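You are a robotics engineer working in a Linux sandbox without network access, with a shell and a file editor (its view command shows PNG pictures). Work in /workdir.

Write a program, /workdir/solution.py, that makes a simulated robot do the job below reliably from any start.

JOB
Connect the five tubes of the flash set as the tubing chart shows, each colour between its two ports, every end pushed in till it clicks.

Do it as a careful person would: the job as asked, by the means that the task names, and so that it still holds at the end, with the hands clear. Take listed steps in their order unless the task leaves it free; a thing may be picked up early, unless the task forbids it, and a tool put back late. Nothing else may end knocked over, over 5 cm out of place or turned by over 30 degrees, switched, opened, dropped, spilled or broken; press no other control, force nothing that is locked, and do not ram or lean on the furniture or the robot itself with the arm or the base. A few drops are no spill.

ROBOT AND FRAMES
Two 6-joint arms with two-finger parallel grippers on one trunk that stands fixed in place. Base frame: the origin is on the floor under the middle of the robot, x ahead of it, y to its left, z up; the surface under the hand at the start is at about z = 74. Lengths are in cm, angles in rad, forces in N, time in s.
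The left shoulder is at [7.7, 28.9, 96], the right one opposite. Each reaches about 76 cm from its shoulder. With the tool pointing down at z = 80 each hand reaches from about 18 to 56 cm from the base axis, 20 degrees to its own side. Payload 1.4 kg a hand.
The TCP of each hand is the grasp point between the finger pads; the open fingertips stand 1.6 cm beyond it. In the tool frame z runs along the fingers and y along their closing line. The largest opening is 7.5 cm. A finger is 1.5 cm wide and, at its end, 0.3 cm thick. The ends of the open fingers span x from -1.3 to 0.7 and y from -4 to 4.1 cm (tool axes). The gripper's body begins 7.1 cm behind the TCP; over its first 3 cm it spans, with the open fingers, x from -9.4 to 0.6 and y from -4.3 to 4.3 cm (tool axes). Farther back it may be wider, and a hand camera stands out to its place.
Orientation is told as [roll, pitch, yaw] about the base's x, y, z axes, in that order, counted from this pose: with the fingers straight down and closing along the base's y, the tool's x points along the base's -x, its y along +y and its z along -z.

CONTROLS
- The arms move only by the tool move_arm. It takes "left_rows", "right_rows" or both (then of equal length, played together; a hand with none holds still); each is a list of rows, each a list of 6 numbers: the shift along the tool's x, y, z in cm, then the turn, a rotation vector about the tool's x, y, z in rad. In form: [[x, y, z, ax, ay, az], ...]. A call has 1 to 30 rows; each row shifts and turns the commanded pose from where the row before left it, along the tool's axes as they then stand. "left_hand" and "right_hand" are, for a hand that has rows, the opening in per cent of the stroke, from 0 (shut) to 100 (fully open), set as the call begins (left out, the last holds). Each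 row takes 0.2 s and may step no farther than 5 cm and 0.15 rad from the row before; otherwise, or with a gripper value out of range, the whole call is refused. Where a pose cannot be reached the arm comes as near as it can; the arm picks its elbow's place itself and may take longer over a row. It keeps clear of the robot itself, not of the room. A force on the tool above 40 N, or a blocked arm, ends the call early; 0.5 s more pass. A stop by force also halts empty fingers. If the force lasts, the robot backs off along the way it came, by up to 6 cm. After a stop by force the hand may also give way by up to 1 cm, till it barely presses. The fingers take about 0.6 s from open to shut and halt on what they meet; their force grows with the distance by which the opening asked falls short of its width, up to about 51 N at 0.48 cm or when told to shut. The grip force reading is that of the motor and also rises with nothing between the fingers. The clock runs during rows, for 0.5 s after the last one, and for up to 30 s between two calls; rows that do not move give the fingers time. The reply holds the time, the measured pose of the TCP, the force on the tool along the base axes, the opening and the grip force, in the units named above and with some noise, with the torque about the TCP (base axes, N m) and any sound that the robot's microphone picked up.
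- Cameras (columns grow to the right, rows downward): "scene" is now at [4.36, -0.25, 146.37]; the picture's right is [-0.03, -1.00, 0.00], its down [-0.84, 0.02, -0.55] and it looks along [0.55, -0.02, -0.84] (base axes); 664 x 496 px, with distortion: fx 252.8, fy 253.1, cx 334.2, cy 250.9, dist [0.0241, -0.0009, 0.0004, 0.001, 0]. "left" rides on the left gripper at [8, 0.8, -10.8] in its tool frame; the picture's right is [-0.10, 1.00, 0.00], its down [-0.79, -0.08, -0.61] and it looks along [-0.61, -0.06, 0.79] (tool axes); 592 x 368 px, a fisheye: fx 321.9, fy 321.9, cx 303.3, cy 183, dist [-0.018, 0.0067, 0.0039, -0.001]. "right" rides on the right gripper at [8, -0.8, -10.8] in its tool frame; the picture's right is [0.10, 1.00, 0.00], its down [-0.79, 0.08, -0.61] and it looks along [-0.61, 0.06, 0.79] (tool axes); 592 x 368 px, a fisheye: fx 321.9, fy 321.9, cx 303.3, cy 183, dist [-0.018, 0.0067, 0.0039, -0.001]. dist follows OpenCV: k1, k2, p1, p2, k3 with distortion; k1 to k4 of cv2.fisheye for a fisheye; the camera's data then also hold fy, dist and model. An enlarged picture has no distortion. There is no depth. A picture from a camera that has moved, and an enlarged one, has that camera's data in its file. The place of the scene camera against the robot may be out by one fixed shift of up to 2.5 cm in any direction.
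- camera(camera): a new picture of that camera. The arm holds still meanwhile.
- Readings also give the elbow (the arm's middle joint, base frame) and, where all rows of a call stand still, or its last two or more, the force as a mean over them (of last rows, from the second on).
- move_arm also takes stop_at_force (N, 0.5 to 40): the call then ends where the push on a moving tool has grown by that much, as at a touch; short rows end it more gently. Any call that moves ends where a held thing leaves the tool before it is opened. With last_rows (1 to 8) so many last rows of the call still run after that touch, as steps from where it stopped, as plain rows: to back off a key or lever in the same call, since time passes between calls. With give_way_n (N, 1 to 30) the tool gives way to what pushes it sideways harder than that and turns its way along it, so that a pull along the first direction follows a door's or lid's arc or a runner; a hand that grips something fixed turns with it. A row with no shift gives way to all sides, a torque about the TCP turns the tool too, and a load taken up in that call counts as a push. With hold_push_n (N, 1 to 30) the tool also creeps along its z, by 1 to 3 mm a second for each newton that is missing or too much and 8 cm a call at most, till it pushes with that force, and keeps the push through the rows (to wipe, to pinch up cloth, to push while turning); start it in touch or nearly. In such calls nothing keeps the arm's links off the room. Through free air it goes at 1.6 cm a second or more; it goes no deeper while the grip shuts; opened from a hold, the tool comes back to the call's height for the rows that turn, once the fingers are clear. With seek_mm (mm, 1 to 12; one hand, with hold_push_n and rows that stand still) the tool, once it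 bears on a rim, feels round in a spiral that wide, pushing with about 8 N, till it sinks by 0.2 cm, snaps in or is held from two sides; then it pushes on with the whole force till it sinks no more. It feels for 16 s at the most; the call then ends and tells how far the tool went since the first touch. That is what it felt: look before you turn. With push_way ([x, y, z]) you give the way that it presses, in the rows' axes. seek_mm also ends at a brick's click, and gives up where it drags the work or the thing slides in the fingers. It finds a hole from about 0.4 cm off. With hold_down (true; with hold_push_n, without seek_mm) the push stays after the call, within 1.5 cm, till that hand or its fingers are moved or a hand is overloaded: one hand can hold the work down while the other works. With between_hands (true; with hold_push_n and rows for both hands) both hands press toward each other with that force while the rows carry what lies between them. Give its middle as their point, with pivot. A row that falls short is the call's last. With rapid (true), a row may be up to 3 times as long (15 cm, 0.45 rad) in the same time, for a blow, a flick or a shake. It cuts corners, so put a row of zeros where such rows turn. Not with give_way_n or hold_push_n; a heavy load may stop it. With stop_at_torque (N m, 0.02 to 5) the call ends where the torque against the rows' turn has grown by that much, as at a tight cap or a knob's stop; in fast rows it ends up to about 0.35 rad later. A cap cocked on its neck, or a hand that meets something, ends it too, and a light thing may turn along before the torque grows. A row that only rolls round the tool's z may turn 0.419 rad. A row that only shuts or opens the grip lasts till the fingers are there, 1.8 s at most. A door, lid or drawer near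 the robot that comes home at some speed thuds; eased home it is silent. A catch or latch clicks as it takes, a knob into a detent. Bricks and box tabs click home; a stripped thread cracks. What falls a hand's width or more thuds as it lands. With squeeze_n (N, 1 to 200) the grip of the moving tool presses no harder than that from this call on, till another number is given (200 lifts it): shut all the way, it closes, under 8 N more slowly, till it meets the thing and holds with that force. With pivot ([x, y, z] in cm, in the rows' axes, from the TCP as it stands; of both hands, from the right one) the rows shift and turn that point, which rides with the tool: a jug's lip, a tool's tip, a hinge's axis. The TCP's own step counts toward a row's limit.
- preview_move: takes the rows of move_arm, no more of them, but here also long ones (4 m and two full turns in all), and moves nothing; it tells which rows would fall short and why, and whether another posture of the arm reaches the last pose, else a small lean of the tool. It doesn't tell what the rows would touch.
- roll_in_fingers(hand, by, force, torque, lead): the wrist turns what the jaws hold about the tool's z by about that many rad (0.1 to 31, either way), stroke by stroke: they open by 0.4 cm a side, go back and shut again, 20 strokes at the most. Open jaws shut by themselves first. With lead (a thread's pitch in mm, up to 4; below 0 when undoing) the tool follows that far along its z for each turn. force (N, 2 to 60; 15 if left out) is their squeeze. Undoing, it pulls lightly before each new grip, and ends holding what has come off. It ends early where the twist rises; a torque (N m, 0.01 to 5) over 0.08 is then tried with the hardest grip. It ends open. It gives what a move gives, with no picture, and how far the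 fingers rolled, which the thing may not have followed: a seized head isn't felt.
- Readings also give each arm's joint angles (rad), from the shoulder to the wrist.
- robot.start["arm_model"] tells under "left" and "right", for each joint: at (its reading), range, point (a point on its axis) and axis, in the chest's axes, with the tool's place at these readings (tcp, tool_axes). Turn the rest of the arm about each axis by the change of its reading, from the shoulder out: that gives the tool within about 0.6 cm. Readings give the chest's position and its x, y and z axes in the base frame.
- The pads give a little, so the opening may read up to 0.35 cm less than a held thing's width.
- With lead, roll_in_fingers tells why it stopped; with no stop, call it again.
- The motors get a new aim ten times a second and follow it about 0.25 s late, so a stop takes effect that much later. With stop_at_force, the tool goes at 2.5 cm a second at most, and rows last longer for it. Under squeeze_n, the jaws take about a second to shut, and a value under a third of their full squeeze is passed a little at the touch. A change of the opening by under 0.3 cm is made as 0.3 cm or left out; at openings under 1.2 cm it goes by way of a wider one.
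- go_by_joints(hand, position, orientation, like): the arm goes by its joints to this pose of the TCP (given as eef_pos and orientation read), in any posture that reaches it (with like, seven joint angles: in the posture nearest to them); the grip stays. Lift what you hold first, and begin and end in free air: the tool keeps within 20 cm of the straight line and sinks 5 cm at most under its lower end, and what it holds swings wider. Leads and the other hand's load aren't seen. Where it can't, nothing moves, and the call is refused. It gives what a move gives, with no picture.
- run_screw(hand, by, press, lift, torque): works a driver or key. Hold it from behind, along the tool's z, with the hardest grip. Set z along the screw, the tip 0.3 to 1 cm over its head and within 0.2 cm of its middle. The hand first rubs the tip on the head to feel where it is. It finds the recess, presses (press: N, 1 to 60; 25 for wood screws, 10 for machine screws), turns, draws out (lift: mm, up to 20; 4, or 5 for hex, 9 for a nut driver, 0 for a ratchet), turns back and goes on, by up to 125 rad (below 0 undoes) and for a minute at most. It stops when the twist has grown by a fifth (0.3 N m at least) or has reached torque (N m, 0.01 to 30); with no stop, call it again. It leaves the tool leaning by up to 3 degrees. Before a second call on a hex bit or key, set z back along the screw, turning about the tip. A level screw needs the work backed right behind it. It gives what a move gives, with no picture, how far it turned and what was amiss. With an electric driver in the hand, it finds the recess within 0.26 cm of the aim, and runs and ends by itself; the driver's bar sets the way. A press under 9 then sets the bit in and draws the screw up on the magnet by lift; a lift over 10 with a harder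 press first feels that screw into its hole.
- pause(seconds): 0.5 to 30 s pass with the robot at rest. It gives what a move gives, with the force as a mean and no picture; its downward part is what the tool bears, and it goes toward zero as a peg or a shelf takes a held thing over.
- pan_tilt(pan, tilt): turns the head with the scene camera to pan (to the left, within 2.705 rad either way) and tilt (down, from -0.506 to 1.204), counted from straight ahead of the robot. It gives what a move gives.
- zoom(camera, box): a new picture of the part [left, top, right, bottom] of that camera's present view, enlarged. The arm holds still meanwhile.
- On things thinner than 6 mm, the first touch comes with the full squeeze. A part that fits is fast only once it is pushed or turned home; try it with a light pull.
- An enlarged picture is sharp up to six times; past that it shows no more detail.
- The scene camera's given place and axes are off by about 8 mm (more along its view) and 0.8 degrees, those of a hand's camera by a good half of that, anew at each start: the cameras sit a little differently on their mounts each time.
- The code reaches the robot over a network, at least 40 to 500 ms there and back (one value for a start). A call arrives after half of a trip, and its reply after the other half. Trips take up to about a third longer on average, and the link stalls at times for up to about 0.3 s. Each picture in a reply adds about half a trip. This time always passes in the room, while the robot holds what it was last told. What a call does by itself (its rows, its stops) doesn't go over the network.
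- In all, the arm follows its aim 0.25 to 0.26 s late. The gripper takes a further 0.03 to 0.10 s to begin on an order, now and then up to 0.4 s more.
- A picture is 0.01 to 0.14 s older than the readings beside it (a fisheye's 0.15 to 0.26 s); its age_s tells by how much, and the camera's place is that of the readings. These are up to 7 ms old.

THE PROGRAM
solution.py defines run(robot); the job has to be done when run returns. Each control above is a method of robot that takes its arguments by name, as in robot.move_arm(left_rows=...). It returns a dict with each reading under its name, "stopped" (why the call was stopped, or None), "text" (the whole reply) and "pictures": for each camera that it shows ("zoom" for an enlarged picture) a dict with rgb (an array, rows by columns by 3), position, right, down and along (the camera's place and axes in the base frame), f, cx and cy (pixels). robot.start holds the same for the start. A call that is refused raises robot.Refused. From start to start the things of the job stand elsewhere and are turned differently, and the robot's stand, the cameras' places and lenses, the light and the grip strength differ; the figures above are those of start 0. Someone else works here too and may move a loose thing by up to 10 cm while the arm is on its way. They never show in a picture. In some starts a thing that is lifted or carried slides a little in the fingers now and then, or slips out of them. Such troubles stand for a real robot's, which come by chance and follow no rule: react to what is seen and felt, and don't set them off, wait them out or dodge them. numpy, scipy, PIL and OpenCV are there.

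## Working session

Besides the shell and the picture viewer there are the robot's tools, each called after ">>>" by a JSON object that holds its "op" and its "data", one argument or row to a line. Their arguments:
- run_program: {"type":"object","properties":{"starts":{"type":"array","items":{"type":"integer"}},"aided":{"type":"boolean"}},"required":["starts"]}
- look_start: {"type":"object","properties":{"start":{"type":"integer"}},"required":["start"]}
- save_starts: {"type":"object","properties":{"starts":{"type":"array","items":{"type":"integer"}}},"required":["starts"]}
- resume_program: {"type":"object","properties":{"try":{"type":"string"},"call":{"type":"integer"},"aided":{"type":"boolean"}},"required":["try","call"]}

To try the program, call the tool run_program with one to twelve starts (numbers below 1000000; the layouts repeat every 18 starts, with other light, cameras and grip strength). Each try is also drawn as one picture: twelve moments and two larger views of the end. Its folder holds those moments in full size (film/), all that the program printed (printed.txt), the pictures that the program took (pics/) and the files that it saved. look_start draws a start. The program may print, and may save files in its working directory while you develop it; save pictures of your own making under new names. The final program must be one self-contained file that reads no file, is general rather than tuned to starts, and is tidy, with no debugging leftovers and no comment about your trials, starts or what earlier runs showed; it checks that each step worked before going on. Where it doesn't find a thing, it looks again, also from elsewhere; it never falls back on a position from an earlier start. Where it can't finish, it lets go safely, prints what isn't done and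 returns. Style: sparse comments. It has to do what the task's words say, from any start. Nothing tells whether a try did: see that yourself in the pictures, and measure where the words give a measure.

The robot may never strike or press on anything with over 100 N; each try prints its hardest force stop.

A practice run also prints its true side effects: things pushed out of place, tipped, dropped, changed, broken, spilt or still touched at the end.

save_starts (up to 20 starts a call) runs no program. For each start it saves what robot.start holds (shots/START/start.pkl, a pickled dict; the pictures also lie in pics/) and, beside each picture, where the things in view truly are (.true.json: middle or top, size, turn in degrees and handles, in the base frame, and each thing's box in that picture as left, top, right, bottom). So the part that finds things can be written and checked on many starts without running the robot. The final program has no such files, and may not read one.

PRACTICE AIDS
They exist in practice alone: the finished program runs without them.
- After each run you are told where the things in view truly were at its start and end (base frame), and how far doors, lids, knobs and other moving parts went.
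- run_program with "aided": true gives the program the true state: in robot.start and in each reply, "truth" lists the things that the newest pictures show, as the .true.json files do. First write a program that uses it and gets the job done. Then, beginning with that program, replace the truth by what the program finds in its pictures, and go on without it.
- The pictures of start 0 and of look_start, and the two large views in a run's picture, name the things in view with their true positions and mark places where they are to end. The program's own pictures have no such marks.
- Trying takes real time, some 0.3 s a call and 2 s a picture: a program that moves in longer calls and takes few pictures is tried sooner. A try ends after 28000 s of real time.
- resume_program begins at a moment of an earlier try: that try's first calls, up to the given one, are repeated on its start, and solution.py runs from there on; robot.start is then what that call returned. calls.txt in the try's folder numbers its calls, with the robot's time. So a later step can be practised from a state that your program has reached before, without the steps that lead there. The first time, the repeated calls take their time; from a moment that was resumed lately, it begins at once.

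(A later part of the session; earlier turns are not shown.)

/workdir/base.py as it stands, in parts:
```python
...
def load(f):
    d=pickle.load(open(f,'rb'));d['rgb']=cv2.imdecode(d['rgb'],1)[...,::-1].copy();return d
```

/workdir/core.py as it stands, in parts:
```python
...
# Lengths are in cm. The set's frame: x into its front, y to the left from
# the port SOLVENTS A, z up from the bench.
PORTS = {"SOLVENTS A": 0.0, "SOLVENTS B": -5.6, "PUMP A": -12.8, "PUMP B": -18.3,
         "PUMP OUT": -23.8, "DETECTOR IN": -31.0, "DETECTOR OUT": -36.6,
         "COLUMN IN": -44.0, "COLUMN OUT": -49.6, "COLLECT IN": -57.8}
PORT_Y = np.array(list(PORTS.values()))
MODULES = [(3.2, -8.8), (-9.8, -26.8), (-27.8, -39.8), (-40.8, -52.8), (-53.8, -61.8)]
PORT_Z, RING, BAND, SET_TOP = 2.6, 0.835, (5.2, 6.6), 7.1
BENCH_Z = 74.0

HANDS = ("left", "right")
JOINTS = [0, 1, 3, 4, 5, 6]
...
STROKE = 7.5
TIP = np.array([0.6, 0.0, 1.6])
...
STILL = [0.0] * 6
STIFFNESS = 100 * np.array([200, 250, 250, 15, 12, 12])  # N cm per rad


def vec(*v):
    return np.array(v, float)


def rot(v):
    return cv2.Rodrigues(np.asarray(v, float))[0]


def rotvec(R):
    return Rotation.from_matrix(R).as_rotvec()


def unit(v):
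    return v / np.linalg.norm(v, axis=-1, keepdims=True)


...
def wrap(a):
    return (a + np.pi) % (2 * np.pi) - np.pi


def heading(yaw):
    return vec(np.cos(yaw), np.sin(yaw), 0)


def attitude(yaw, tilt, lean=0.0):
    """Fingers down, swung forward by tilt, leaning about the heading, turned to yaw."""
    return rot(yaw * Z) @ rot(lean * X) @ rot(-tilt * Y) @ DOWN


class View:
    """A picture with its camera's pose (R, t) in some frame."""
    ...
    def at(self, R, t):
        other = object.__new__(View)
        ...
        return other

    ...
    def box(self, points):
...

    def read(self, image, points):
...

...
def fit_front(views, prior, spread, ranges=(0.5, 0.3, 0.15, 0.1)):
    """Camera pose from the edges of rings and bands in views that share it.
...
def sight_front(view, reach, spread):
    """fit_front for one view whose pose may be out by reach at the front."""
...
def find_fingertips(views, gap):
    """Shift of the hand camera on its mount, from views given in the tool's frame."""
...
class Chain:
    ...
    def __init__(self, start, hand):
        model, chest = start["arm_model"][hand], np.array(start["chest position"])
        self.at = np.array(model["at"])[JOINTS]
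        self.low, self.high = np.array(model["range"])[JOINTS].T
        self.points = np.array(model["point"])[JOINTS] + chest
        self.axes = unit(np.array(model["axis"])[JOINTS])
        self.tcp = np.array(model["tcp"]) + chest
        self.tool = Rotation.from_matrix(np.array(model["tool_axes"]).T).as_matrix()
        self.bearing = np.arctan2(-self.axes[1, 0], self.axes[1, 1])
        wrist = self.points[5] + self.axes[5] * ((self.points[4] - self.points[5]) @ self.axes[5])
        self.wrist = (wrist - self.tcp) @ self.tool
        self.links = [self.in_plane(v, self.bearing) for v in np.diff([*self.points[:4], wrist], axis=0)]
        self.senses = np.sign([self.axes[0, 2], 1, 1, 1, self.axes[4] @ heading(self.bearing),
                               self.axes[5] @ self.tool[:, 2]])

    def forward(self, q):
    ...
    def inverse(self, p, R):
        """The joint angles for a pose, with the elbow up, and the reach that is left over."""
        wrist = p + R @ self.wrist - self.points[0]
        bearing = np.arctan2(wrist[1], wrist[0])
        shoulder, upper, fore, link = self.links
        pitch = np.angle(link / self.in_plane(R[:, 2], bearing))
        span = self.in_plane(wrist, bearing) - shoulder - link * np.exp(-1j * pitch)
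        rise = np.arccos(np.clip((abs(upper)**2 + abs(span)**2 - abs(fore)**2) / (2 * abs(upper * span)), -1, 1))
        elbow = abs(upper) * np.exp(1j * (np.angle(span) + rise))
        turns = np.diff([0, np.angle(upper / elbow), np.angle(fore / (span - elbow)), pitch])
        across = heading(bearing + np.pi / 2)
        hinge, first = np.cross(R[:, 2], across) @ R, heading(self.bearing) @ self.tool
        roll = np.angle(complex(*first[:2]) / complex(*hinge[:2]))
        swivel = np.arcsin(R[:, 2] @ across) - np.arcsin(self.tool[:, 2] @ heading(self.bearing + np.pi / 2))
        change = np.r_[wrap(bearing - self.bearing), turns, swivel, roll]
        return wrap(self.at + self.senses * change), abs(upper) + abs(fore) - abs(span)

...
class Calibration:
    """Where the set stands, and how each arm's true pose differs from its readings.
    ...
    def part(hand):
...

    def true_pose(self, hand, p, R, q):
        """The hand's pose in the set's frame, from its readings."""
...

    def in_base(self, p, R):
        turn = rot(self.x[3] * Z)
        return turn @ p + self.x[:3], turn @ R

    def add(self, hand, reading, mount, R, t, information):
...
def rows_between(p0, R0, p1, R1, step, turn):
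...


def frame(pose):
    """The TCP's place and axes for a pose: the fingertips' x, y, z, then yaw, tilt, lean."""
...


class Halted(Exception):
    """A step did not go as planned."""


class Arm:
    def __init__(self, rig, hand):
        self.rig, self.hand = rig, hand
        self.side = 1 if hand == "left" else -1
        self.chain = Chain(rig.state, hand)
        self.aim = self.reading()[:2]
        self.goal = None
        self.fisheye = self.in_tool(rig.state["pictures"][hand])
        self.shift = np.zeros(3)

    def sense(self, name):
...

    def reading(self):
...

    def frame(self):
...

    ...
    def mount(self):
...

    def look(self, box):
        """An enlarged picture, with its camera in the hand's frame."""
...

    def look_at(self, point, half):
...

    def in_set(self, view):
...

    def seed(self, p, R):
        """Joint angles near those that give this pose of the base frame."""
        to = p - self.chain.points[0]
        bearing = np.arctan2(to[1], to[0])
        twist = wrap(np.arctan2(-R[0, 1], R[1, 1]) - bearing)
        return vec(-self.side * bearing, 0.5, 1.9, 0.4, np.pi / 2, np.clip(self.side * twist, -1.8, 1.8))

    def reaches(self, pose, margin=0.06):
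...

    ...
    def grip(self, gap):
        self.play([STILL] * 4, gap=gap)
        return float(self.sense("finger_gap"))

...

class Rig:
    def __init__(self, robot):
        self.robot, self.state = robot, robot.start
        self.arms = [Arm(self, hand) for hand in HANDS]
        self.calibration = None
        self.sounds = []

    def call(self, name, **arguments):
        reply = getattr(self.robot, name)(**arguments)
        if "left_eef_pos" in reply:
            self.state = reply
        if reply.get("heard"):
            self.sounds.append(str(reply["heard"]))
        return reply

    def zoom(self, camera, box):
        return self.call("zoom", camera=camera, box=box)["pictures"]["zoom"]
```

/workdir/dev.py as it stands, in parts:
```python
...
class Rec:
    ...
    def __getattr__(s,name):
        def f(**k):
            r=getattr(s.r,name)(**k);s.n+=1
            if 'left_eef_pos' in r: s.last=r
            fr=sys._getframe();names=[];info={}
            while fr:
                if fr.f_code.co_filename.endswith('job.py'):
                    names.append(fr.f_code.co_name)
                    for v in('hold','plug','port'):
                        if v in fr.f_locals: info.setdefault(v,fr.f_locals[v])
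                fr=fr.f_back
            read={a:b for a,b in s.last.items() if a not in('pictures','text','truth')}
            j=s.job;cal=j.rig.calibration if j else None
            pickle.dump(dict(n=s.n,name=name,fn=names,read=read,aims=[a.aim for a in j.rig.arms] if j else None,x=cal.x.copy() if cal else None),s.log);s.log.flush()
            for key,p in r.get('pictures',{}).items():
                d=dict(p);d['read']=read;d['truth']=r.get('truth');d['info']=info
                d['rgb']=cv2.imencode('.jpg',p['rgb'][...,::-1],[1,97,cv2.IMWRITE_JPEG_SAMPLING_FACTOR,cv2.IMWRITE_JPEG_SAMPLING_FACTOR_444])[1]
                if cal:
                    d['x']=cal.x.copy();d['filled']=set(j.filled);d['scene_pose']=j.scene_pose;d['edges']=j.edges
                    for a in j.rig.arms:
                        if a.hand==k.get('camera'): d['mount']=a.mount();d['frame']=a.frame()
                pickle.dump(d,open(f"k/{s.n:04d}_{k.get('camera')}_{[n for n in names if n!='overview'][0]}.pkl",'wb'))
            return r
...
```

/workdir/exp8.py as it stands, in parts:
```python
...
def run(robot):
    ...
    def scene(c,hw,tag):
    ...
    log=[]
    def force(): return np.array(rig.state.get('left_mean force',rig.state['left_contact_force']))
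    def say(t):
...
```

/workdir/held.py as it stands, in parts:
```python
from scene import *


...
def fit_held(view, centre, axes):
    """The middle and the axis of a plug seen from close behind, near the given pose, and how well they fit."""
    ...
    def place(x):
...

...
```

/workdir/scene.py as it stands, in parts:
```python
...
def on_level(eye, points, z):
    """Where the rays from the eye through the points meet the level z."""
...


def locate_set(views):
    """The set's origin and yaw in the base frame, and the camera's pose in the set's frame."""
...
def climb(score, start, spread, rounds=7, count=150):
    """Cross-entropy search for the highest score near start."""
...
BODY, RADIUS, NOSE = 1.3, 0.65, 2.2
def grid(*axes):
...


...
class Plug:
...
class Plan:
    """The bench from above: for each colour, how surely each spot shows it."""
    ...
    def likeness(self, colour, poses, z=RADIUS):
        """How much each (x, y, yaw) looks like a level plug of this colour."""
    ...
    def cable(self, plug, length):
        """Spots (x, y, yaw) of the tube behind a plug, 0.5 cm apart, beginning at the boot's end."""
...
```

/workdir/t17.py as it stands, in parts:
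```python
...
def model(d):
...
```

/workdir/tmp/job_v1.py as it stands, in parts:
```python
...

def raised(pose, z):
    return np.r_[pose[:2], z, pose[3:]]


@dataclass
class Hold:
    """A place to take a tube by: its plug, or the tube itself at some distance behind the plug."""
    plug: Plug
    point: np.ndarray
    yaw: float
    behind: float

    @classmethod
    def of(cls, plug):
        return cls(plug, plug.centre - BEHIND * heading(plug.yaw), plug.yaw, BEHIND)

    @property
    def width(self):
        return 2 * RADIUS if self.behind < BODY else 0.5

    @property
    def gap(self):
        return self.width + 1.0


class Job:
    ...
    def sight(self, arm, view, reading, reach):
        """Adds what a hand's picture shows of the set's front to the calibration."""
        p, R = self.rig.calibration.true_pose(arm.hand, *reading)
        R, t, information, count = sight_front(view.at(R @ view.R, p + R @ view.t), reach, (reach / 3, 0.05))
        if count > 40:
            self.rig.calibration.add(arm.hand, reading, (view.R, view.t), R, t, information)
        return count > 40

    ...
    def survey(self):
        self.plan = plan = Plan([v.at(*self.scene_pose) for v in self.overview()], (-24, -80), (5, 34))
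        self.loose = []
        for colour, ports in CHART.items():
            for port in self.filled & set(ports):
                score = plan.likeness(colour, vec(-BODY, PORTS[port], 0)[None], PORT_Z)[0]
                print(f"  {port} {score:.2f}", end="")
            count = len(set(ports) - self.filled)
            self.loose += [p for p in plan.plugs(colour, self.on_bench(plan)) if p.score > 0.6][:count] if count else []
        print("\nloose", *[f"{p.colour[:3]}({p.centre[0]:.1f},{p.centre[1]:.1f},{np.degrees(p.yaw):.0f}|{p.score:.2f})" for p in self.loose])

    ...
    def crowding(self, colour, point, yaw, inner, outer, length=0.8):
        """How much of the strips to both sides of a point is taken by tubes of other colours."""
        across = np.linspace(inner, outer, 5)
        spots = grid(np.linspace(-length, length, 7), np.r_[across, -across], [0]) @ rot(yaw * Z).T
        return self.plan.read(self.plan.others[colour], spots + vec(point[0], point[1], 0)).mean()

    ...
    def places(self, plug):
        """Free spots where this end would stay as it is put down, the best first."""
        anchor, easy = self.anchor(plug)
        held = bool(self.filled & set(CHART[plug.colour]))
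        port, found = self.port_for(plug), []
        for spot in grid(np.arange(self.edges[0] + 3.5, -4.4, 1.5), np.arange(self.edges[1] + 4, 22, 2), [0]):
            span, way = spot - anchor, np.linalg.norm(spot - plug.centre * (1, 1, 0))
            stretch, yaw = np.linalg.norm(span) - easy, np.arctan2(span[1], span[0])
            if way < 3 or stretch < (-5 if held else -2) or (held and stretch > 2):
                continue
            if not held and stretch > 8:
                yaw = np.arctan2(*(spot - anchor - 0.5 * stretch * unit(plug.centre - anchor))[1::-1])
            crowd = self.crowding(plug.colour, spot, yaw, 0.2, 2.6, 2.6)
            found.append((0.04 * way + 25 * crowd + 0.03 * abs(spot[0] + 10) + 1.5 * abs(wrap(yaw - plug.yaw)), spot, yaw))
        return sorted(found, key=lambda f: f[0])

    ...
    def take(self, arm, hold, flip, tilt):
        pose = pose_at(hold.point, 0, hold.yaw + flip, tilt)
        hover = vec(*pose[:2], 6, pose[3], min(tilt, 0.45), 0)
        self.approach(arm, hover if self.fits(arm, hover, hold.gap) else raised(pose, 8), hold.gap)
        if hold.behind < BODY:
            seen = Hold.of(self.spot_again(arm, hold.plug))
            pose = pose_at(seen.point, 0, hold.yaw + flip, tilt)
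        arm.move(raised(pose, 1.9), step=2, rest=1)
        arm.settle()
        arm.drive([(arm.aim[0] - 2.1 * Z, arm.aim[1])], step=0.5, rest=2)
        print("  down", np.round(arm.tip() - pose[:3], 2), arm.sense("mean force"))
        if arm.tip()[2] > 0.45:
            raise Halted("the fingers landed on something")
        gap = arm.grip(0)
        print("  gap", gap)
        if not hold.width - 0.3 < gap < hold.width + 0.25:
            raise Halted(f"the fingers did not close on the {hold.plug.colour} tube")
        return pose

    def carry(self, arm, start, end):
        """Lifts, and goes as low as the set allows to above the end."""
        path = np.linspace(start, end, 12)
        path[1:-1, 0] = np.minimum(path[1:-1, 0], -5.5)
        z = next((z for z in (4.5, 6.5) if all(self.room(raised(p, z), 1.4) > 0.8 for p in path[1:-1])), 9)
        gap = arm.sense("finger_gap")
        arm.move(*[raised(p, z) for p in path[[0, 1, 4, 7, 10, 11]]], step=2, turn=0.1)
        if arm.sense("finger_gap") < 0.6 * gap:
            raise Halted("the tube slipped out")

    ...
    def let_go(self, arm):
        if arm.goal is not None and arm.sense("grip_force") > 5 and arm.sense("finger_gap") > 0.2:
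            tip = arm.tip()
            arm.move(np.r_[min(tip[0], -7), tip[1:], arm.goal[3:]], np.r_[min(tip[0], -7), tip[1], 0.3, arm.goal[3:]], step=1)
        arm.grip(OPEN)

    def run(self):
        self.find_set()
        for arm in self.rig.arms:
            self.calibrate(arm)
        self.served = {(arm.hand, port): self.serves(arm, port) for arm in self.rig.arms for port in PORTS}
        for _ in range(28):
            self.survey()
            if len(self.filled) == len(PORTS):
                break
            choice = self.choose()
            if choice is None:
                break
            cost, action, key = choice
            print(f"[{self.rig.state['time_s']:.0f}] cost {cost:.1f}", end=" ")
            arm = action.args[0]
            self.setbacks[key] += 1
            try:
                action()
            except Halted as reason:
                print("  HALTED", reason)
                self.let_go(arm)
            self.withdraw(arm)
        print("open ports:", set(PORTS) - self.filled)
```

```bash
cd /workdir; python - <<'E'
s=open('core.py').read()
s=s.replace('''STIFFNESS = 100 * np.array([200, 250, 250, 15, 12, 12])  # N cm per rad
''','''STIFFNESS = 100 * np.array([200, 250, 250, 13.6, 11, 11])  # N cm per rad
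PARKED = np.array([-1.1, 0.15, 1.6, 1.39, 1.57, 0.0])
ELBOW_LEAST, BODY_FRONT = 0.55, 20.5
''')
s=s.replace("the joint angles for a pose","the joint angles for a pose")
s=s.replace('''"""The joint angles for a pose, with the elbow up, and the reach that is left over."""''','''"""The joint angles for a pose, with the elbow up; it is straight for a pose too far away."""''')
s=s.replace("return wrap(self.at + self.senses * change), abs(upper) + abs(fore) - abs(span)","return wrap(self.at + self.senses * change)")
s=s.replace('''        self.low, self.high = np.array(model["range"])[JOINTS].T
''','''        self.low, self.high = np.array(model["range"])[JOINTS].T
        self.low[2] = ELBOW_LEAST
''')
a=s.index('    def seed(self, p, R):');b=s.index('class Rig:')
s=s[:a]+'''    def reaches(self, pose, margin=0.07):
        calibration = self.rig.calibration
        p, R = calibration.in_base(*frame(pose))
        q = self.chain.inverse(p, R) - calibration.x[calibration.part(self.hand)][:6]
        return (min((q - self.chain.low).min(), (self.chain.high - q).min()) > margin
                and (p + R @ self.fisheye.t)[0] > BODY_FRONT)

    def solve(self, pose):
        """The reading at which the hand truly has this pose."""
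        calibration = self.rig.calibration
        p, R = want_p, want_R = calibration.in_base(*frame(pose))
        for _ in range(3):
            got_p, got_R = calibration.in_base(*calibration.true_pose(self.hand, p, R, self.chain.inverse(p, R)))
            p, R = p + want_p - got_p, want_R @ got_R.T @ R
        return p, R

    def play(self, rows, gap=None, **options):
        if gap is not None:
            options[f"{self.hand}_hand"] = float(np.clip(100 * gap / STROKE, 0, 100))
        for i in range(0, len(rows), 30):
            reply = self.rig.call("move_arm", **{f"{self.hand}_rows": rows[i:i + 30]}, **options)
            trouble = reply["stopped"] or next((key for key in reply if "out of reach" in key), None)
            if trouble:
                self.aim = self.reading()[:2]
                raise Halted(trouble)

    def drive(self, aims, step=4.0, turn=0.13, rest=0, **options):
        """Through poses given as readings."""
        rows = []
        for aim in aims:
            rows += rows_between(*self.aim, *aim, step, turn)
            self.aim = aim
        self.play(rows + [STILL] * rest, **options)

    def move(self, *poses, **options):
        """Through true poses of the set's frame."""
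        aims = []
        for pose in poses:
            legs = 1 + int(np.abs(pose - self.goal)[3:].max() / 0.6)
            aims += [self.solve(between) for between in np.linspace(self.goal, pose, legs + 1)[1:]]
            self.goal = pose
        self.drive(aims, **options)

    def swing(self, end):
        """Aims that lead to these joint angles: the arm draws in high, turns, and reaches out again."""
        start = self.chain.inverse(*self.aim)
        drawn = [np.r_[q[0], PARKED[1:3], np.clip(q[1:4].sum() - PARKED[1:3].sum(), 1.0, 1.4), q[4:]]
                 for q in (start, end)]
        aims = []
        for a, b in zip([start, *drawn], [*drawn, end]):
            steps = int(max(np.abs(b - a).max(), np.abs(b - a)[[0, 4, 5]].sum() / 1.2) / 0.12 + 0.9)
            aims += [self.chain.forward(q)[:2] for q in np.linspace(a, b, steps + 1)[1:]]
        return aims

    def reach_out(self, pose, gap):
        above = self.solve(raised(pose, max(pose[2], CLEAR)))
        self.goal = pose
        self.drive([*self.swing(self.chain.inverse(*above)), self.solve(pose)], 4.9, 0.148, rest=2, gap=gap)

    def park(self):
        if self.goal is not None:
            tip = self.tip()
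            self.move(np.r_[tip[:2], max(tip[2], CLEAR), self.goal[3:]], step=2.5)
        self.drive(self.swing(PARKED), 4.9, 0.148, rest=1)
        self.goal = None

    def nudge(self, shift, turn=np.eye(3), **options):
        """A small step from the present aim, along the set's axes."""
        axes = rot(self.rig.calibration.x[3] * Z)
        self.drive([(self.aim[0] + axes @ shift, axes @ turn @ axes.T @ self.aim[1])], **options)

    def settle(self, within=0.07, tries=3):
        """Works off what the soft joints leave undone."""
        p, R = frame(self.goal)
        for _ in range(tries):
            here, turned = self.frame()
            if np.linalg.norm(p - here) < within and np.linalg.norm(rotvec(R @ turned.T)) < 0.02:
                break
            self.nudge(0.8 * np.clip(p - here, -1.5, 1.5), R @ turned.T, rest=1)
            if np.linalg.norm(self.sense("contact_force")) > 20:
                raise Halted("the hand is caught on something")

    def touch_down(self):
        """Lowers the fingertips until they bear lightly on something; gives their height."""
        self.nudge((0.85 - self.tip()[2]) * Z, step=0.4, rest=2, stop_at_force=22)
        idle = min(self.sense("mean force")[2], 5)
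        aside = 0.6 * (self.goal[:3] - self.tip()) * (1, 1, 0)
        for _ in range(8):
            height = self.tip()[2]
            self.nudge(aside - 0.22 * Z, rest=2)
            short, aside = 0.22 - (height - self.tip()[2]), 0 * aside
            if self.sense("mean force")[2] > idle + (2.5 if short > 0.11 else 8):
                break
        return self.tip()[2]

    def grip(self, gap):
        self.play([STILL] * 4, gap=gap)
        return float(self.sense("finger_gap"))

    def press(self, aim, point, force):
        """Aims past a pose by as much as the joints yield when that point of the tool exerts the force."""
        q = self.reading()[2]
        p, R, points, axes = self.chain.forward(q)
        bent_p, bent_R = self.chain.forward(q + np.cross(axes, p + R @ point - points) @ force / STIFFNESS)[:2]
        self.drive([(aim[0] + bent_p - p, bent_R @ R.T @ aim[1])], step=0.5, rest=2)


'''+s[b:]
s=s.replace('''class Halted(Exception):''','''def raised(pose, z):
    return np.r_[pose[:2], z, pose[3:]]


class Halted(Exception):''')
s=s.replace("BENCH_Z = 74.0\n","BENCH_Z, CLEAR = 74.0, 8.5\n")
open('core.py','w').write(s)
s=open('scene.py').read()
h=open('held.py').read().replace('from scene import *\n','')
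open('scene.py','w').write(s.rstrip('\n')+'\n'+h)
E
rm held.py
cat > job.py <<'E'
from scene import *

CHART = {"red": ("SOLVENTS A", "PUMP A"), "blue": ("SOLVENTS B", "PUMP B"), "green": ("DETECTOR IN", "COLUMN OUT"),
         "yellow": ("PUMP OUT", "COLUMN IN"), "black": ("DETECTOR OUT", "COLLECT IN")}
LENGTHS = {"red": 32, "blue": 32, "green": 38, "yellow": 39.5, "black": 40.5}
TILT, STEEP, BEHIND, OPEN = 0.7, 0.2, 0.3, 2.3
FRONT_VIEW = [100, 30, 510, 300]


def finger_points():
    levels = [-7.1, -5.4, -4.8, -3.8, -2.1, -0.9, 0.3, 1.6]
    fronts, thicknesses = [-9.5, -9.5, -7.6, -5.6, -3.6, -2.3, -1.0, -0.1], [2.3, 2.3, 1.9, 1.4, 0.9, 0.7, 0.5, 0.3]
    slices = []
    for z in np.linspace(levels[0], levels[-1], 15):
        front = np.interp(z, levels, fronts)
        slices.append(grid(np.linspace(front, TIP[0], 3 - int(front)), [np.interp(z, levels, thicknesses)], [z]))
    return np.vstack(slices)


FINGER = finger_points()
HOUSING = np.vstack([grid(np.linspace(-9.5, 0.6, 7), np.linspace(-4.3, 4.3, 6), [-7.1, -10.1]),
                     grid(np.linspace(3.5, 10, 5), np.linspace(-2.6, 2.6, 4), [-10.6, -13.6])])


def pose_at(point, z, yaw, tilt, lean=0.0):
    return vec(point[0], point[1], z, wrap(yaw), tilt, lean)


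def bearing_of(v):
    return np.arctan2(v[1], v[0])


def other_port(colour, port):
    return next(p for p in CHART[colour] if p != port)


@dataclass
class Hold:
    """A place to take a tube by: its plug, or the tube itself at some distance behind the plug."""
    plug: Plug
    point: np.ndarray
    yaw: float
    behind: float

    @classmethod
    def of(cls, plug, behind=BEHIND):
        return cls(plug, plug.centre - behind * heading(plug.yaw), plug.yaw, behind)

    @property
    def width(self):
        return 2 * RADIUS if self.behind < BODY else 0.5

    @property
    def gap(self):
        return self.width + 1.0


@dataclass
class Step:
    cost: float
    kind: str
    arm: Arm
    hold: Hold
    start: np.ndarray
    end: object


class Planner:
    """Weighs what can be done with the tubes as they lie."""

    def __init__(self, arms, edges):
        self.arms, self.edges = arms, edges
        self.filled, self.tries = set(), Counter()
        self.plan, self.loose = None, []

    def room(self, pose, gap):
        """The least distance from the set and the plugs in it as the hand comes down to this pose."""
        finger = FINGER + gap / 2 * Y
        p, R = frame(pose)
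        x, y, z = (p + np.vstack([finger, finger * (1, -1, 1), HOUSING]) @ R.T).T
        beside = np.maximum(y - MODULES[0][0], MODULES[-1][1] - y)
        housing = np.maximum(np.maximum(-x, z - SET_TOP), beside)
        behind = np.maximum(2.5 - x, np.minimum(beside, 28 - y)) + 2 * (z > 12)
        apart = np.minimum(housing, behind)
        over = np.minimum(x + 4.5, 0)**2 + np.maximum(z - PORT_Z, 0)**2
        for port in self.filled:
            apart = np.minimum(apart, np.sqrt(over + (y - PORTS[port])**2) - 0.9)
        return apart.min()

    def crowding(self, colour, point, yaw, across, length):
        """How much of the strips to both sides of a point is taken by tubes of other colours."""
        across = np.linspace(*across, 5)
        spots = grid(np.linspace(-length, length, 7), np.r_[across, -across], [0]) @ rot(yaw * Z).T
        return self.plan.read(self.plan.others[colour], spots + vec(point[0], point[1], 0)).mean()

    def trouble(self, hold):
        """The cost of other tubes under the fingers, or across what is to be lifted."""
        plug = hold.plug
        beside = self.crowding(plug.colour, hold.point, hold.yaw, (hold.width / 2, hold.gap / 2 + 0.5), 0.7)
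        across = self.crowding(plug.colour, plug.centre, plug.yaw, (0.05, 0.3), BODY)
        return 25 * beside + 12 * across + 0.6 * abs(hold.behind - BEHIND)**0.5

    def fits(self, arm, pose, gap):
        return arm.reaches(pose) and arm.reaches(raised(pose, CLEAR), 0.04) and self.room(pose, gap) > 0.35

    @staticmethod
    def port_pose(port, back=0.0):
        return vec(-BODY - BEHIND - back, PORTS[port], PORT_Z - 0.5, 0, TILT, 0)

    def path(self, arm, start, end):
        """Poses for carrying from above start to above end, as low as the set allows; None if there are none."""
        path = np.linspace(start, end, 10)
        path[1:-1, 0] = np.minimum(path[1:-1, 0], -5.5)
        if abs(end[3] - start[3]) < 2.2:
            for z in (4.5, 6.5, 9):
                poses = [raised(pose, z) for pose in path]
                if all(arm.reaches(pose, 0.03) and self.room(pose, 1.4) > 0.5 for pose in poses[1:-1]):
                    return poses
        return None

    def can_connect(self, arm, point, yaw, port, slack=0.0):
        there = self.port_pose(port)
        return (arm.reaches(there + 1.2 * np.eye(6)[0]) and arm.reaches(raised(there, CLEAR), 0.04)
                and all(self.fits(arm, pose_at(point, 0, yaw + turn, TILT), OPEN) for turn in {-slack, slack}))

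    def mate(self, plug):
        """Where the tube's other end lies."""
        others = (p.centre for p in self.loose if p.colour == plug.colour and p is not plug)
        return next(others, plug.centre - LENGTHS[plug.colour] * heading(plug.yaw))

    def port_for(self, plug):
        """The port for this end with which the tube does not cross itself, the way to its
        other port (1 is left), and whether that one is filled already."""
        ports = CHART[plug.colour]
        free = [port for port in ports if port not in self.filled]
        port = free[0] if plug.centre[1] > self.mate(plug)[1] else free[-1]
        return port, -1 if port == ports[0] else 1, len(free) == 1

    def tail_cost(self, plug, mate):
        """The cost of connecting this end first, by what becomes of the end that lies at mate."""
        port, side, _ = self.port_for(plug)
        length = LENGTHS[plug.colour]
        pushed = length - 9 - side * (mate[1] - PORTS[port])
        landing = vec(np.clip(mate[0], -13, -7), PORTS[port] + side * (length - 9), 0)
        served = any(self.can_connect(arm, landing, side * 1.4, other_port(plug.colour, port)) for arm in self.arms)
        return (0.15 * max(pushed - 5, 0)**2 + 2.5 * (not served)
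                + 6 * self.crowding(plug.colour, landing, np.pi / 2, (0.2, 1.8), 2.0))

    def connections(self, plug):
        port, _, second = self.port_for(plug)
        cost = 3 * (1 - plug.score) + 3 * self.tries[plug.colour, port, "connect"]
        cost += 0 if second else self.tail_cost(plug, self.mate(plug))
        for hold in [Hold.of(plug, behind) for behind in (0.0, BEHIND, 0.7)]:
            start = pose_at(hold.point, 0, hold.yaw, TILT)
            for arm in self.arms:
                if self.can_connect(arm, hold.point, hold.yaw, port) and self.path(arm, start, self.port_pose(port, 4)):
                    stretch = 0.02 * abs(PORTS[port] - arm.side * 30 + arm.rig.calibration.x[1])
                    yield Step(cost + self.trouble(hold) + stretch, "connect", arm, hold, start, port)

    def holds(self, plug, length):
        yield from (Hold.of(plug, behind) for behind in (-0.4, BEHIND, 0.8))
        for k, spot in list(enumerate(self.plan.cable(plug, length)))[2::2]:
            yield Hold(plug, vec(*spot[:2], 0), spot[2], 2.3 + k / 2)

    def grasps(self, plug, length):
        """Ways to take this end steeply from above, the best first."""
        found = []
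        for hold in self.holds(plug, length):
            for arm in self.arms:
                for yaw in (hold.yaw, hold.yaw + np.pi):
                    leans = [0, -0.2 * np.sign(np.sin(yaw))]
                    pose = next((p for p in (pose_at(hold.point, 0, yaw, STEEP, lean) for lean in leans)
                                 if self.fits(arm, p, hold.gap)), None)
                    if pose is not None:
                        found.append((self.trouble(hold) + 2 * abs(pose[5]), arm, hold, pose))
        return sorted(found, key=lambda grasp: grasp[0])

    def places(self, plug):
        """Free spots where this end would stay as it is put down, the best first."""
        port, side, second = self.port_for(plug)
        length, mate, found = LENGTHS[plug.colour], self.mate(plug), []
        others = np.array([p.centre for p in self.loose if p.colour != plug.colour]).reshape(-1, 3)
        for spot in grid(np.arange(self.edges[0] + 4, -4.9, 1.25), np.arange(self.edges[1] + 5, 22, 2), [RADIUS]):
            way = np.linalg.norm(spot - plug.centre)
            if second:
                span = spot - vec(-5, PORTS[other_port(plug.colour, port)], RADIUS)
                taut = np.linalg.norm(span) / (length - 3.7)
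                if not 0.5 < taut < 0.92 or side * span[1] > -8:
                    continue
                yaws, cost = [bearing_of(span) + side * 0.85 * np.sqrt(6 * (1 - taut))], 0
            else:
                drawn = np.linalg.norm(spot - mate) - length
                if drawn < -1.5:
                    continue
                line = unit(spot - mate - np.clip(drawn, 0, length - 5) * 0.5 * unit(plug.centre - mate))
                along = np.clip((spot - others) @ line, 0, length)
                cost = 1.0 * (np.linalg.norm(spot - along[:, None] * line - others, axis=1) < 1.8).sum()
                cost += 0.15 * max(side * (PORTS[port] - spot[1]) - 5 + 2 * length * (side * line[1] > 0) - 9, 0)**2
                yaws = [bearing_of(line), bearing_of(line) + side * 0.45]
            for k, yaw in enumerate(yaws if way > 2.5 else []):
                crowd = self.crowding(plug.colour, spot - heading(yaw), yaw, (0.2, 2.4), 3.2)
                found.append((cost + 0.03 * way + 25 * crowd + 0.05 * abs(spot[0] + 10) + 0.4 * k, spot, yaw))
        return sorted(found, key=lambda place: place[0])[:120]

    def shifts(self, plug):
        """Moves of this end to where a hand can connect it from."""
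        port = self.port_for(plug)[0]
        grasps = self.grasps(plug, 3.5)[:8]
        for cost, spot, yaw in self.places(plug) if grasps else []:
            if cost < 8 and any(self.can_connect(arm, spot, yaw, port, 0.2) for arm in self.arms):
                for extra, arm, hold, start in grasps:
                    end = pose_at(spot - hold.behind * heading(yaw), 0, yaw + start[3] - hold.yaw, STEEP)
                    if self.fits(arm, end, hold.gap) and self.path(arm, start, end):
                        cost += 2 + extra + 3 * self.tries[plug.colour, port, "shift"]
                        yield Step(cost, "shift", arm, hold, start, end)
                        return

    def pulls(self, plug):
        """Short pulls on the tube that draw this end back and toward the middle of the bench."""
        port = self.port_for(plug)[0]
        for extra, arm, hold, start in self.grasps(plug, 12):
            point = hold.point - 3 * heading(hold.yaw) + np.clip(-9.5 - hold.point[0], -6, 6) * X
            end = pose_at(point, 0, start[3], STEEP)
            if point[1] > self.edges[1] + 4 and self.fits(arm, end, hold.gap):
                yield Step(4 + extra + 3 * self.tries[plug.colour, port, "pull"], "pull", arm, hold, start, end)

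    def rakes(self, plug):
        """Strokes of the shut fingers that draw a tube away from the set's front."""
        port = self.port_for(plug)[0]
        for hold in self.holds(plug, 9):
            if hold.behind < BODY or hold.point[0] < -4:
                continue
            for arm in self.arms:
                for side in (-1, 1):
                    start = vec(min(hold.point[0] + 1.1, -0.45), hold.point[1], 0, side * np.pi / 2, 0.1, -side * 0.4)
                    end = np.r_[-6.5, start[1:]]
                    if (self.room(start, 0) > 0.1 and self.room(end, 0) > 0.5 and arm.reaches(raised(start, CLEAR))
                            and arm.reaches(start) and arm.reaches(end)):
                        cost = 5.5 + 0.2 * hold.behind + 3 * max(0, hold.point[0] + 1.5)
                        yield Step(cost + 3 * self.tries[plug.colour, port, "rake"], "rake", arm, hold, start, end)

    def best_for(self, colour):
        plugs = [plug for plug in self.loose if plug.colour == colour]
        leading = [p for p in plugs if self.port_for(p)[2] or self.tail_cost(p, self.mate(p)) < 8] or plugs
        best = None
        for least, offers in ((0, self.connections), (2.5, self.shifts), (5, self.pulls), (6, self.rakes)):
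            if best is None or best.cost > least:
                steps = [step for plug in leading for step in offers(plug)] + ([best] if best else [])
                best = min(steps, key=lambda step: step.cost, default=None)
        return best

    def choose(self):
        """Tubes go in the chart's order; a begun one is finished first, one at the front is freed early."""
        best, lowest = None, np.inf
        for rank, (colour, ports) in enumerate(CHART.items()):
            step = self.best_for(colour)
            if step is not None:
                at_front = step.kind != "connect" and step.hold.plug.centre[0] > -4.5
                cost = step.cost + (-4 if self.filled & set(ports) else -5 if at_front else 1.5 * rank)
                print(f" {colour[:3]}:{step.kind[:4]} {step.cost:.1f}", end="")  # DBG
                if cost < lowest:
                    best, lowest = step, cost
        if best is not None:
            self.tries[best.hold.plug.colour, self.port_for(best.hold.plug)[0], best.kind] += 1
        return best


class Job:
    def __init__(self, robot):
        self.rig = Rig(robot)
        self.scene = View(robot.start["pictures"]["scene"])
        self.scene_pose, self.planner = None, None

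    def overview(self):
        boxes = [self.scene.box(grid([27, 60], [y - 22, y + 22], [BENCH_Z])) for y in (40, 0, -40)]
        return [View(self.rig.zoom("scene", box)) for box in boxes]

    def find_set(self):
        for arm in self.rig.arms:
            arm.park()
        views = self.overview()
        origin, yaw, R, t, count = locate_set(views)
        self.scene_pose = R, t
        self.rig.calibration = Calibration({a.hand: a.chain for a in self.rig.arms}, origin, yaw)
        plan = Plan([v.at(R, t) for v in views], (-30, -90), (0, 30))
        edges = (plan.x[plan.plain[:, 300:900].mean(1) > 0.5, 0].min(),
                 plan.y[0, plan.plain[150:290].mean(0) > 0.5].min())
        self.planner = Planner(self.rig.arms, edges)

    def calibrate(self, arm):
        calibration, views, readings = self.rig.calibration, [], []
        for y, x, z, yaw, tilt in [(14, -11, 9, 0, 0.6), (22, -8, 6, 0, 0.7), (8, -7, 5, 0, 0.7), (-4, -8, 6, -0.5, 0.5),
                                   (2, -9, 6, 0.6, 0.5), (14, -10, 9, 0, 0.2), (20, -8, 6, -0.8, 0.6)]:
            pose = vec(x, np.clip(arm.side * y - calibration.x[1], -54, -3), z, arm.side * yaw, tilt, 0)
            if not arm.reaches(pose):
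                continue
            if views:
                arm.move(pose, rest=2)
            else:
                arm.reach_out(pose, STROKE)
            views.append(arm.look(FRONT_VIEW))
            readings.append(arm.reading())
            self.sight(arm, views[-1], readings[-1], 3.0 if calibration.sightings_of(arm.hand) else 6.0)
        calibration.sightings = [s for s in calibration.sightings if s[0] != arm.hand]
        arm.shift = find_fingertips(views, arm.sense("finger_gap"))
        seen = sum(self.sight(arm, view.at(*arm.mount()), reading, 3.0) for view, reading in zip(views, readings))
        print(arm.hand, seen, len(views), arm.shift, calibration.x[:4])  # DBG
        arm.park()

    def sight(self, arm, view, reading, reach):
        """Adds what a hand's picture shows of the set's front to the calibration."""
        p, R = self.rig.calibration.true_pose(arm.hand, *reading)
        R, t, information, count = sight_front(view.at(R @ view.R, p + R @ view.t), reach, (reach / 3, 0.05))
        if count > 40:
            self.rig.calibration.add(arm.hand, reading, (view.R, view.t), R, t, information)
        return count > 40

    def tip_error(self, arm):
        """How far the fingertips are seen to be from where the calibration puts them."""
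        view = arm.look(FRONT_VIEW)
        prior = arm.in_set(view)
        R, t, information, count = fit_front([prior], prior, (0.35, 0.03))
        if count < 40:
            return np.zeros(3)
        self.rig.calibration.add(arm.hand, arm.reading(), arm.mount(), R, t, information)
        return t + R @ view.R.T @ (TIP - view.t) - arm.tip()

    def survey(self):
        planner = self.planner
        plan = Plan([v.at(*self.scene_pose) for v in self.overview()], (-24, -80), (5, 34))
        beside = (plan.y > MODULES[0][0] + 0.6) | (plan.y < MODULES[-1][1] - 0.6)
        free = (plan.x > planner.edges[0]) & (plan.y > planner.edges[1]) & ((plan.x < -0.5) | beside)
        for colour, ports in CHART.items():
            for port in planner.filled & set(ports):
                seat = vec(-BODY, PORTS[port], PORT_Z)
                score = plan.likeness(colour, seat[None] * (1, 1, 0), PORT_Z)[0]
                if score < 0.7: print(f"  ({port} {score:.2f})", end="")  # DBG
                if score < 0.4:
                    planner.filled.remove(port)
                else:
                    x, y, _ = on_level(plan.eye, seat, RADIUS)
                    free &= np.hypot(plan.x - x, plan.y - y) > 1.3
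        planner.plan, planner.loose = plan, []
        for colour, ports in CHART.items():
            count = len(set(ports) - planner.filled)
            if count:
                planner.loose += [plug for plug in plan.plugs(colour, free) if plug.score > 0.6][:count]
        print("loose", *[f"{p.colour[:3]}({p.centre[0]:.1f},{p.centre[1]:.1f},{np.degrees(p.yaw):.0f}|{p.score:.2f})" for p in planner.loose])  # DBG

    def look_again(self, arm, hold):
        """The shift and turn of a hold from where it was, as the hand's camera sees it."""
        p, R = arm.frame()
        view = arm.in_set(arm.look_at(R.T @ (hold.point - p), 5))
        plan, plug = Plan([view], hold.point[:2] - 6, hold.point[:2] + 6), hold.plug
        if hold.behind < BODY:
            pose, score = climb(partial(plan.likeness, plug.colour), [*plug.centre[:2], plug.yaw], (0.5, 0.5, 0.1), 7, 300)
            seen = Hold.of(Plug(plug.colour, vec(*pose[:2], RADIUS), pose[2]), hold.behind)
            shift, turn = seen.point - hold.point, wrap(seen.yaw - hold.yaw)
        else:
            sideways = np.linspace(-0.9, 0.9, 19)
            spots = grid(sideways, np.linspace(-1, 1, 9), [0])[:, [1, 0, 2]] @ rot(hold.yaw * Z).T + hold.point
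            spots = on_level(plan.eye, spots * (1, 1, 0) + 0.25 * Z, RADIUS).reshape(len(sideways), -1, 3)
            shows = ndimage.uniform_filter1d(plan.read(plan.shows[plug.colour], spots).mean(1), 5)
            shift, turn = sideways[(shows - 0.1 * np.abs(sideways)).argmax()] * heading(hold.yaw + np.pi / 2), 0
            score = shows.max()
        print(f" seen {shift[0]:.2f},{shift[1]:.2f},{turn:.2f}|{score:.2f}", end="")  # DBG
        if score < 0.5 or np.linalg.norm(shift) > 1.5:
            raise Halted(f"the {plug.colour} tube is not where it was")
        return vec(*shift[:2], 0, turn, 0, 0)

    def take(self, step):
        arm, hold, pose = step.arm, step.hold, step.start
        hover = np.r_[pose[:2], 6, pose[3], min(pose[4], 0.45), pose[5]]
        arm.reach_out(hover if self.planner.fits(arm, hover, hold.gap) else raised(pose, CLEAR), hold.gap)
        pose = pose + self.look_again(arm, hold)
        if self.planner.room(pose, hold.gap) < 0.1 or not arm.reaches(pose, 0.02):
            raise Halted("there is no room for the hand")
        arm.move(raised(pose, 5), raised(pose, 2.1), step=2, rest=1)
        arm.settle(0.1, 2)
        height = arm.touch_down()
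        print(" down", np.round(arm.tip() - pose[:3], 2), f'F{arm.sense("mean force")[2]:.0f}', end="")  # DBG
        if height > 0.95:
            raise Halted("the fingers landed on something")
        gap = arm.grip(0)
        print(" gap", gap, end="")  # DBG
        if not hold.width - 0.35 < gap < hold.width + 0.2:
            raise Halted(f"the fingers did not close on the {hold.plug.colour} tube")
        return pose

    def carry(self, arm, poses):
        gap = arm.sense("finger_gap")
        arm.move(*poses, step=2.5, turn=0.12, rest=2)
        if arm.sense("finger_gap") < 0.6 * gap:
            raise Halted("the tube slipped out")

    def put_down(self, arm, gap):
        arm.nudge((0.5 - arm.tip()[2]) * Z, step=0.4, rest=1)
        arm.grip(gap + 0.3)

    def shift(self, step):
        start = self.take(step)
        path = self.planner.path(step.arm, step.start, step.end)
        self.carry(step.arm, [raised(start, path[0][2]), *path[1:], raised(step.end, 1.8)])
        self.put_down(step.arm, step.hold.gap)

    def pull(self, step):
        self.carry(step.arm, [raised(self.take(step), 1.8), raised(step.end, 1.8)])
        self.put_down(step.arm, step.hold.gap)

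    def rake(self, step):
        arm = step.arm
        arm.reach_out(raised(step.start, CLEAR) - np.eye(6)[0], 0)
        arm.move(raised(step.start, 2.1) - 0.3 * np.eye(6)[0], step=1.5, rest=1)
        arm.goal = raised(step.start, 2.1)
        arm.settle(0.1, 2)
        height = arm.touch_down()
        print(" down", np.round(arm.tip() - step.start[:3], 2), arm.sense("mean force"), end="")  # DBG
        arm.goal = raised(step.end, height)
        arm.nudge((step.end[0] - step.start[0]) * X + 0.08 * Z, step=0.6, rest=1)

    def held(self, arm, hold):
        """The nose and the axis of the plug between the fingers, in the hand's frame."""
        axes = attitude(0, TILT).T
        centre = TIP + axes @ vec(hold.behind, 0, 0.55)
        view = arm.look_at(centre, 2.2)
        for guess in (0, 0.4, -0.35):
            middle, axis, score = fit_held(view, centre + guess * axes[:, 2], axes)
            print(f"\n   held {(middle - centre) @ axes} p {-np.degrees(axis @ axes[:, 2]):.1f} y {np.degrees(axis @ axes[:, 1]):.1f}|{score:.2f}", end="")  # DBG
            if score > 0.33:
                return middle + NOSE * axis, axis
        return centre + NOSE * axes[:, 0], axes[:, 0]

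    def connect(self, step):
        arm, port, planner = step.arm, step.end, self.planner
        ready = planner.port_pose(port, 4)
        start = self.take(step)
        path = planner.path(arm, step.start, ready)
        self.carry(arm, [raised(start, path[0][2]), *path[1:], ready])
        for dy, dz in ((0, 0), (0, 0.2), (0, -0.2), (0.25, 0), (-0.25, 0)):
            nose, axis = self.held(arm, step.hold)
            level = attitude(0, TILT) @ axis
            tilt = TILT - np.arcsin(level[2])
            pose = vec(0, 0, 0, -bearing_of(level), np.clip(tilt, 0.6, 0.92), 0)
            error = self.tip_error(arm)
            pose[:3] = vec(-0.5, PORTS[port] + dy, PORT_Z + dz) - attitude(*pose[3:]) @ (nose - TIP) - error
            home = pose + 1.4 * np.eye(6)[0]
            print(" err", error, f"room {planner.room(home, 1.3):.1f}", end="")  # DBG
            if abs(tilt - pose[4]) > 0.06 or planner.room(home, 1.3) < 0 or not arm.reaches(home, 0.02):
                raise Halted("the plug sits askew in the fingers")
            arm.move(pose - 0.7 * np.eye(6)[0], pose, step=0.8, rest=1)
            arm.settle(0.06)
            if self.push(arm, nose):
                planner.filled.add(port)
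                arm.grip(2.6)
                return
            self.carry(arm, [pose - 1.0 * np.eye(6)[0], ready])
        raise Halted(f"the {step.hold.plug.colour} plug did not click into {port}")

    def push(self, arm, nose):
        """Pushes the held plug ahead, harder while it goes in, and rocks it if need be. True at its click."""
        (p, R), start = arm.aim, arm.tip()[0]
        ahead = heading(self.rig.calibration.x[3])
        self.rig.sounds.clear()
        arm.drive([(p + 0.6 * ahead, R)], step=0.3, rest=1)
        stages = [(force, 0 * Y) for force in (2, 5, 8, 11, 13.5, 16, 18)]
        stages += [(18, turn) for turn in (-0.06 * Y, 0.06 * Y, 0.06 * Z, -0.06 * Z, -0.12 * Y)]
        depths = []
        for force, turn in stages:
            point = p + R @ nose + (arm.tip()[0] - start - 0.025 * force + 0.15) * ahead
            arm.press((point - rot(turn) @ R @ nose, rot(turn) @ R), nose, force * ahead)
            depths.append(arm.tip()[0] - start - 0.5)
            on_rim = force == 8 and depths[-1] - depths[0] < 0.27 and depths[-1] < 0.45
            if on_rim or self.rig.heard("snap", "click"):
                break
        print(" push", np.array(depths), self.rig.sounds, arm.sense("mean force").round(), end="")  # DBG
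        clicked = self.rig.heard("snap", "click")
        arm.drive([(p + (1.4 if clicked else 0.5) * ahead, R)], step=1.0, rest=1)
        return clicked

    def let_go(self, arm):
        """Lays down whatever the hand holds, clear of the set, and opens."""
        if arm.goal is not None and arm.sense("grip_force") > 5 and arm.sense("finger_gap") > 0.12:
            tip = arm.tip()
            if tip[2] > 1.0:
                clear = np.r_[min(tip[0], -6.5), tip[1:], arm.goal[3], min(arm.goal[4], TILT), arm.goal[5]]
                arm.move(clear, raised(clear, 1.8), step=1, rest=1)
                self.put_down(arm, OPEN)
        if arm.goal is not None and arm.sense("grip_force") > 5:
            arm.grip(max(arm.sense("finger_gap") + 0.6, 1.3))

    def run(self):
        self.find_set()
        for arm in self.rig.arms:
            self.calibrate(arm)
        for _ in range(26):
            self.survey()
            step = self.planner.choose()
            if step is None:
                break
            print(f"\n[{self.rig.state['time_s']:.0f}] {step.arm.hand} {step.kind} {step.hold.plug.colour} b{step.hold.behind}", step.start[[0, 1, 3, 5]], step.end if step.kind == "connect" else step.end[[0, 1, 3]], end="")  # DBG
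            try:
                getattr(self, step.kind)(step)
            except Halted as reason:
                print("\n  HALTED", str(reason)[:90], end="")  # DBG
                self.let_go(step.arm)
            print()  # DBG
            step.arm.park()
        print("open ports:", set(PORTS) - self.planner.filled)
E
python - <<'E'
s=open('/workdir/core.py').read()
s=s.replace('''    def zoom(self, camera, box):''','''    def heard(self, *words):
        return any(word in sound for word in words for sound in self.sounds)

    def zoom(self, camera, box):''')
s=s.replace('''    def in_base(self, p, R):''','''    def sightings_of(self, hand):
        return [sighting for sighting in self.sightings if sighting[0] == hand]

    def in_base(self, p, R):''')
open('/workdir/core.py','w').write(s)
s=open('/workdir/dev.py').read()
s=s.replace("d['filled']=set(j.filled);d['scene_pose']=j.scene_pose;d['edges']=j.edges","d['filled']=set(j.planner.filled);d['scene_pose']=j.scene_pose;d['edges']=j.planner.edges;d['tries']=dict(j.planner.tries)")
s=s.replace("""                    for v in('hold','plug','port'):
                        if v in fr.f_locals: info.setdefault(v,fr.f_locals[v])""","""                    for v in('hold','port'):
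                        if v in fr.f_locals and 'survey' not in names: info.setdefault(v,fr.f_locals[v])""")
open('/workdir/dev.py','w').write(s)
E
cat > t11.py <<'E'
from dev import *
A=pickle.load(open('tmp/sv.pkl','rb'))
Y0=[26.75,36.75,26.75,21.75,21.75,36.75,31.75,26.75,26.75]
class R: pass
for s,(vs,tr) in enumerate(A):
    r=R();r.start=pickle.load(open(f'shots/{s}/start.pkl','rb'));j=Job(r)
    j.rig.calibration=Calibration({a.hand:a.chain for a in j.rig.arms},vec(53.5 if s==1 else 48.5,Y0[s],74),0)
    j.overview=lambda:vs;j.scene_pose=vs[0].R,vs[0].t
    j.planner=P=Planner(j.rig.arms,(-18.8,-74.2))
    print(s,''.join('-LRB'[sum(w*(a.reaches(P.port_pose(p,-1.2)) and a.reaches(raised(P.port_pose(p),CLEAR),.04)) for w,a in zip((1,2),P.arms))] for p in PORTS),end=' ')
    t0=time.time();j.survey();t1=time.time()
    for c in CHART:
        st=P.best_for(c)
        if st: print('   ',c,st.kind,st.arm.hand,round(st.cost,1),'b',st.hold.behind,st.start[[0,1,3,5]],st.end if st.kind=='connect' else st.end[[0,1,3]])
        else: print('   ',c,None)
    print('   time',round(t1-t0,1),round(time.time()-t1,1))
E
python t11.py
```

```text
0 LLBBBBBRRR loose red(-4.3,0.0,94|0.94) red(-2.5,-31.9,-86|0.93) blu(-12.9,-36.4,87|0.97) blu(-13.6,-68.2,-91|0.97) gre(-10.8,17.6,101|0.96) gre(-1.7,-19.1,-74|0.96) yel(-10.4,-30.5,129|0.94) yel(1.0,-67.2,-75|0.84) bla(-4.5,-50.8,-71|0.90) bla(-6.9,-11.0,92|0.90)
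    red shift left 3.0 b 0.3 [-4.24 -0.26  1.63  0.  ] [-14.83   4.5    1.47]
    blue shift left 3.4 b 0.3 [-12.87 -36.68  -1.63   0.  ] [-11.19  -5.46  -2.07]
    green pull left 6.0 b 11.3 [-5.74 -8.56 -1.29  0.  ] [-10.34  -5.68  -1.29]
    yellow shift left 2.7 b 0.3 [-10.16 -30.69  -0.89   0.  ] [-10.99  -9.49  -1.38]
    black connect right 0.3 b 0.3 [ -4.62 -50.47  -1.24   0.  ] COLLECT IN
   time 1.0 0.9
1 LLLLLBBBRR loose red(-10.9,-22.0,-100|0.95) red(-5.4,9.5,79|0.95) blu(-11.4,-35.4,85|0.97) blu(-12.8,-67.3,-92|0.97) gre(-5.3,0.4,90|0.95) gre(-1.0,-37.2,-81|0.93) yel(-6.6,-60.9,-95|0.89) yel(-1.9,-21.8,86|0.81) bla(-6.9,-14.5,86|0.90) bla(-3.0,-54.6,-80|0.87)
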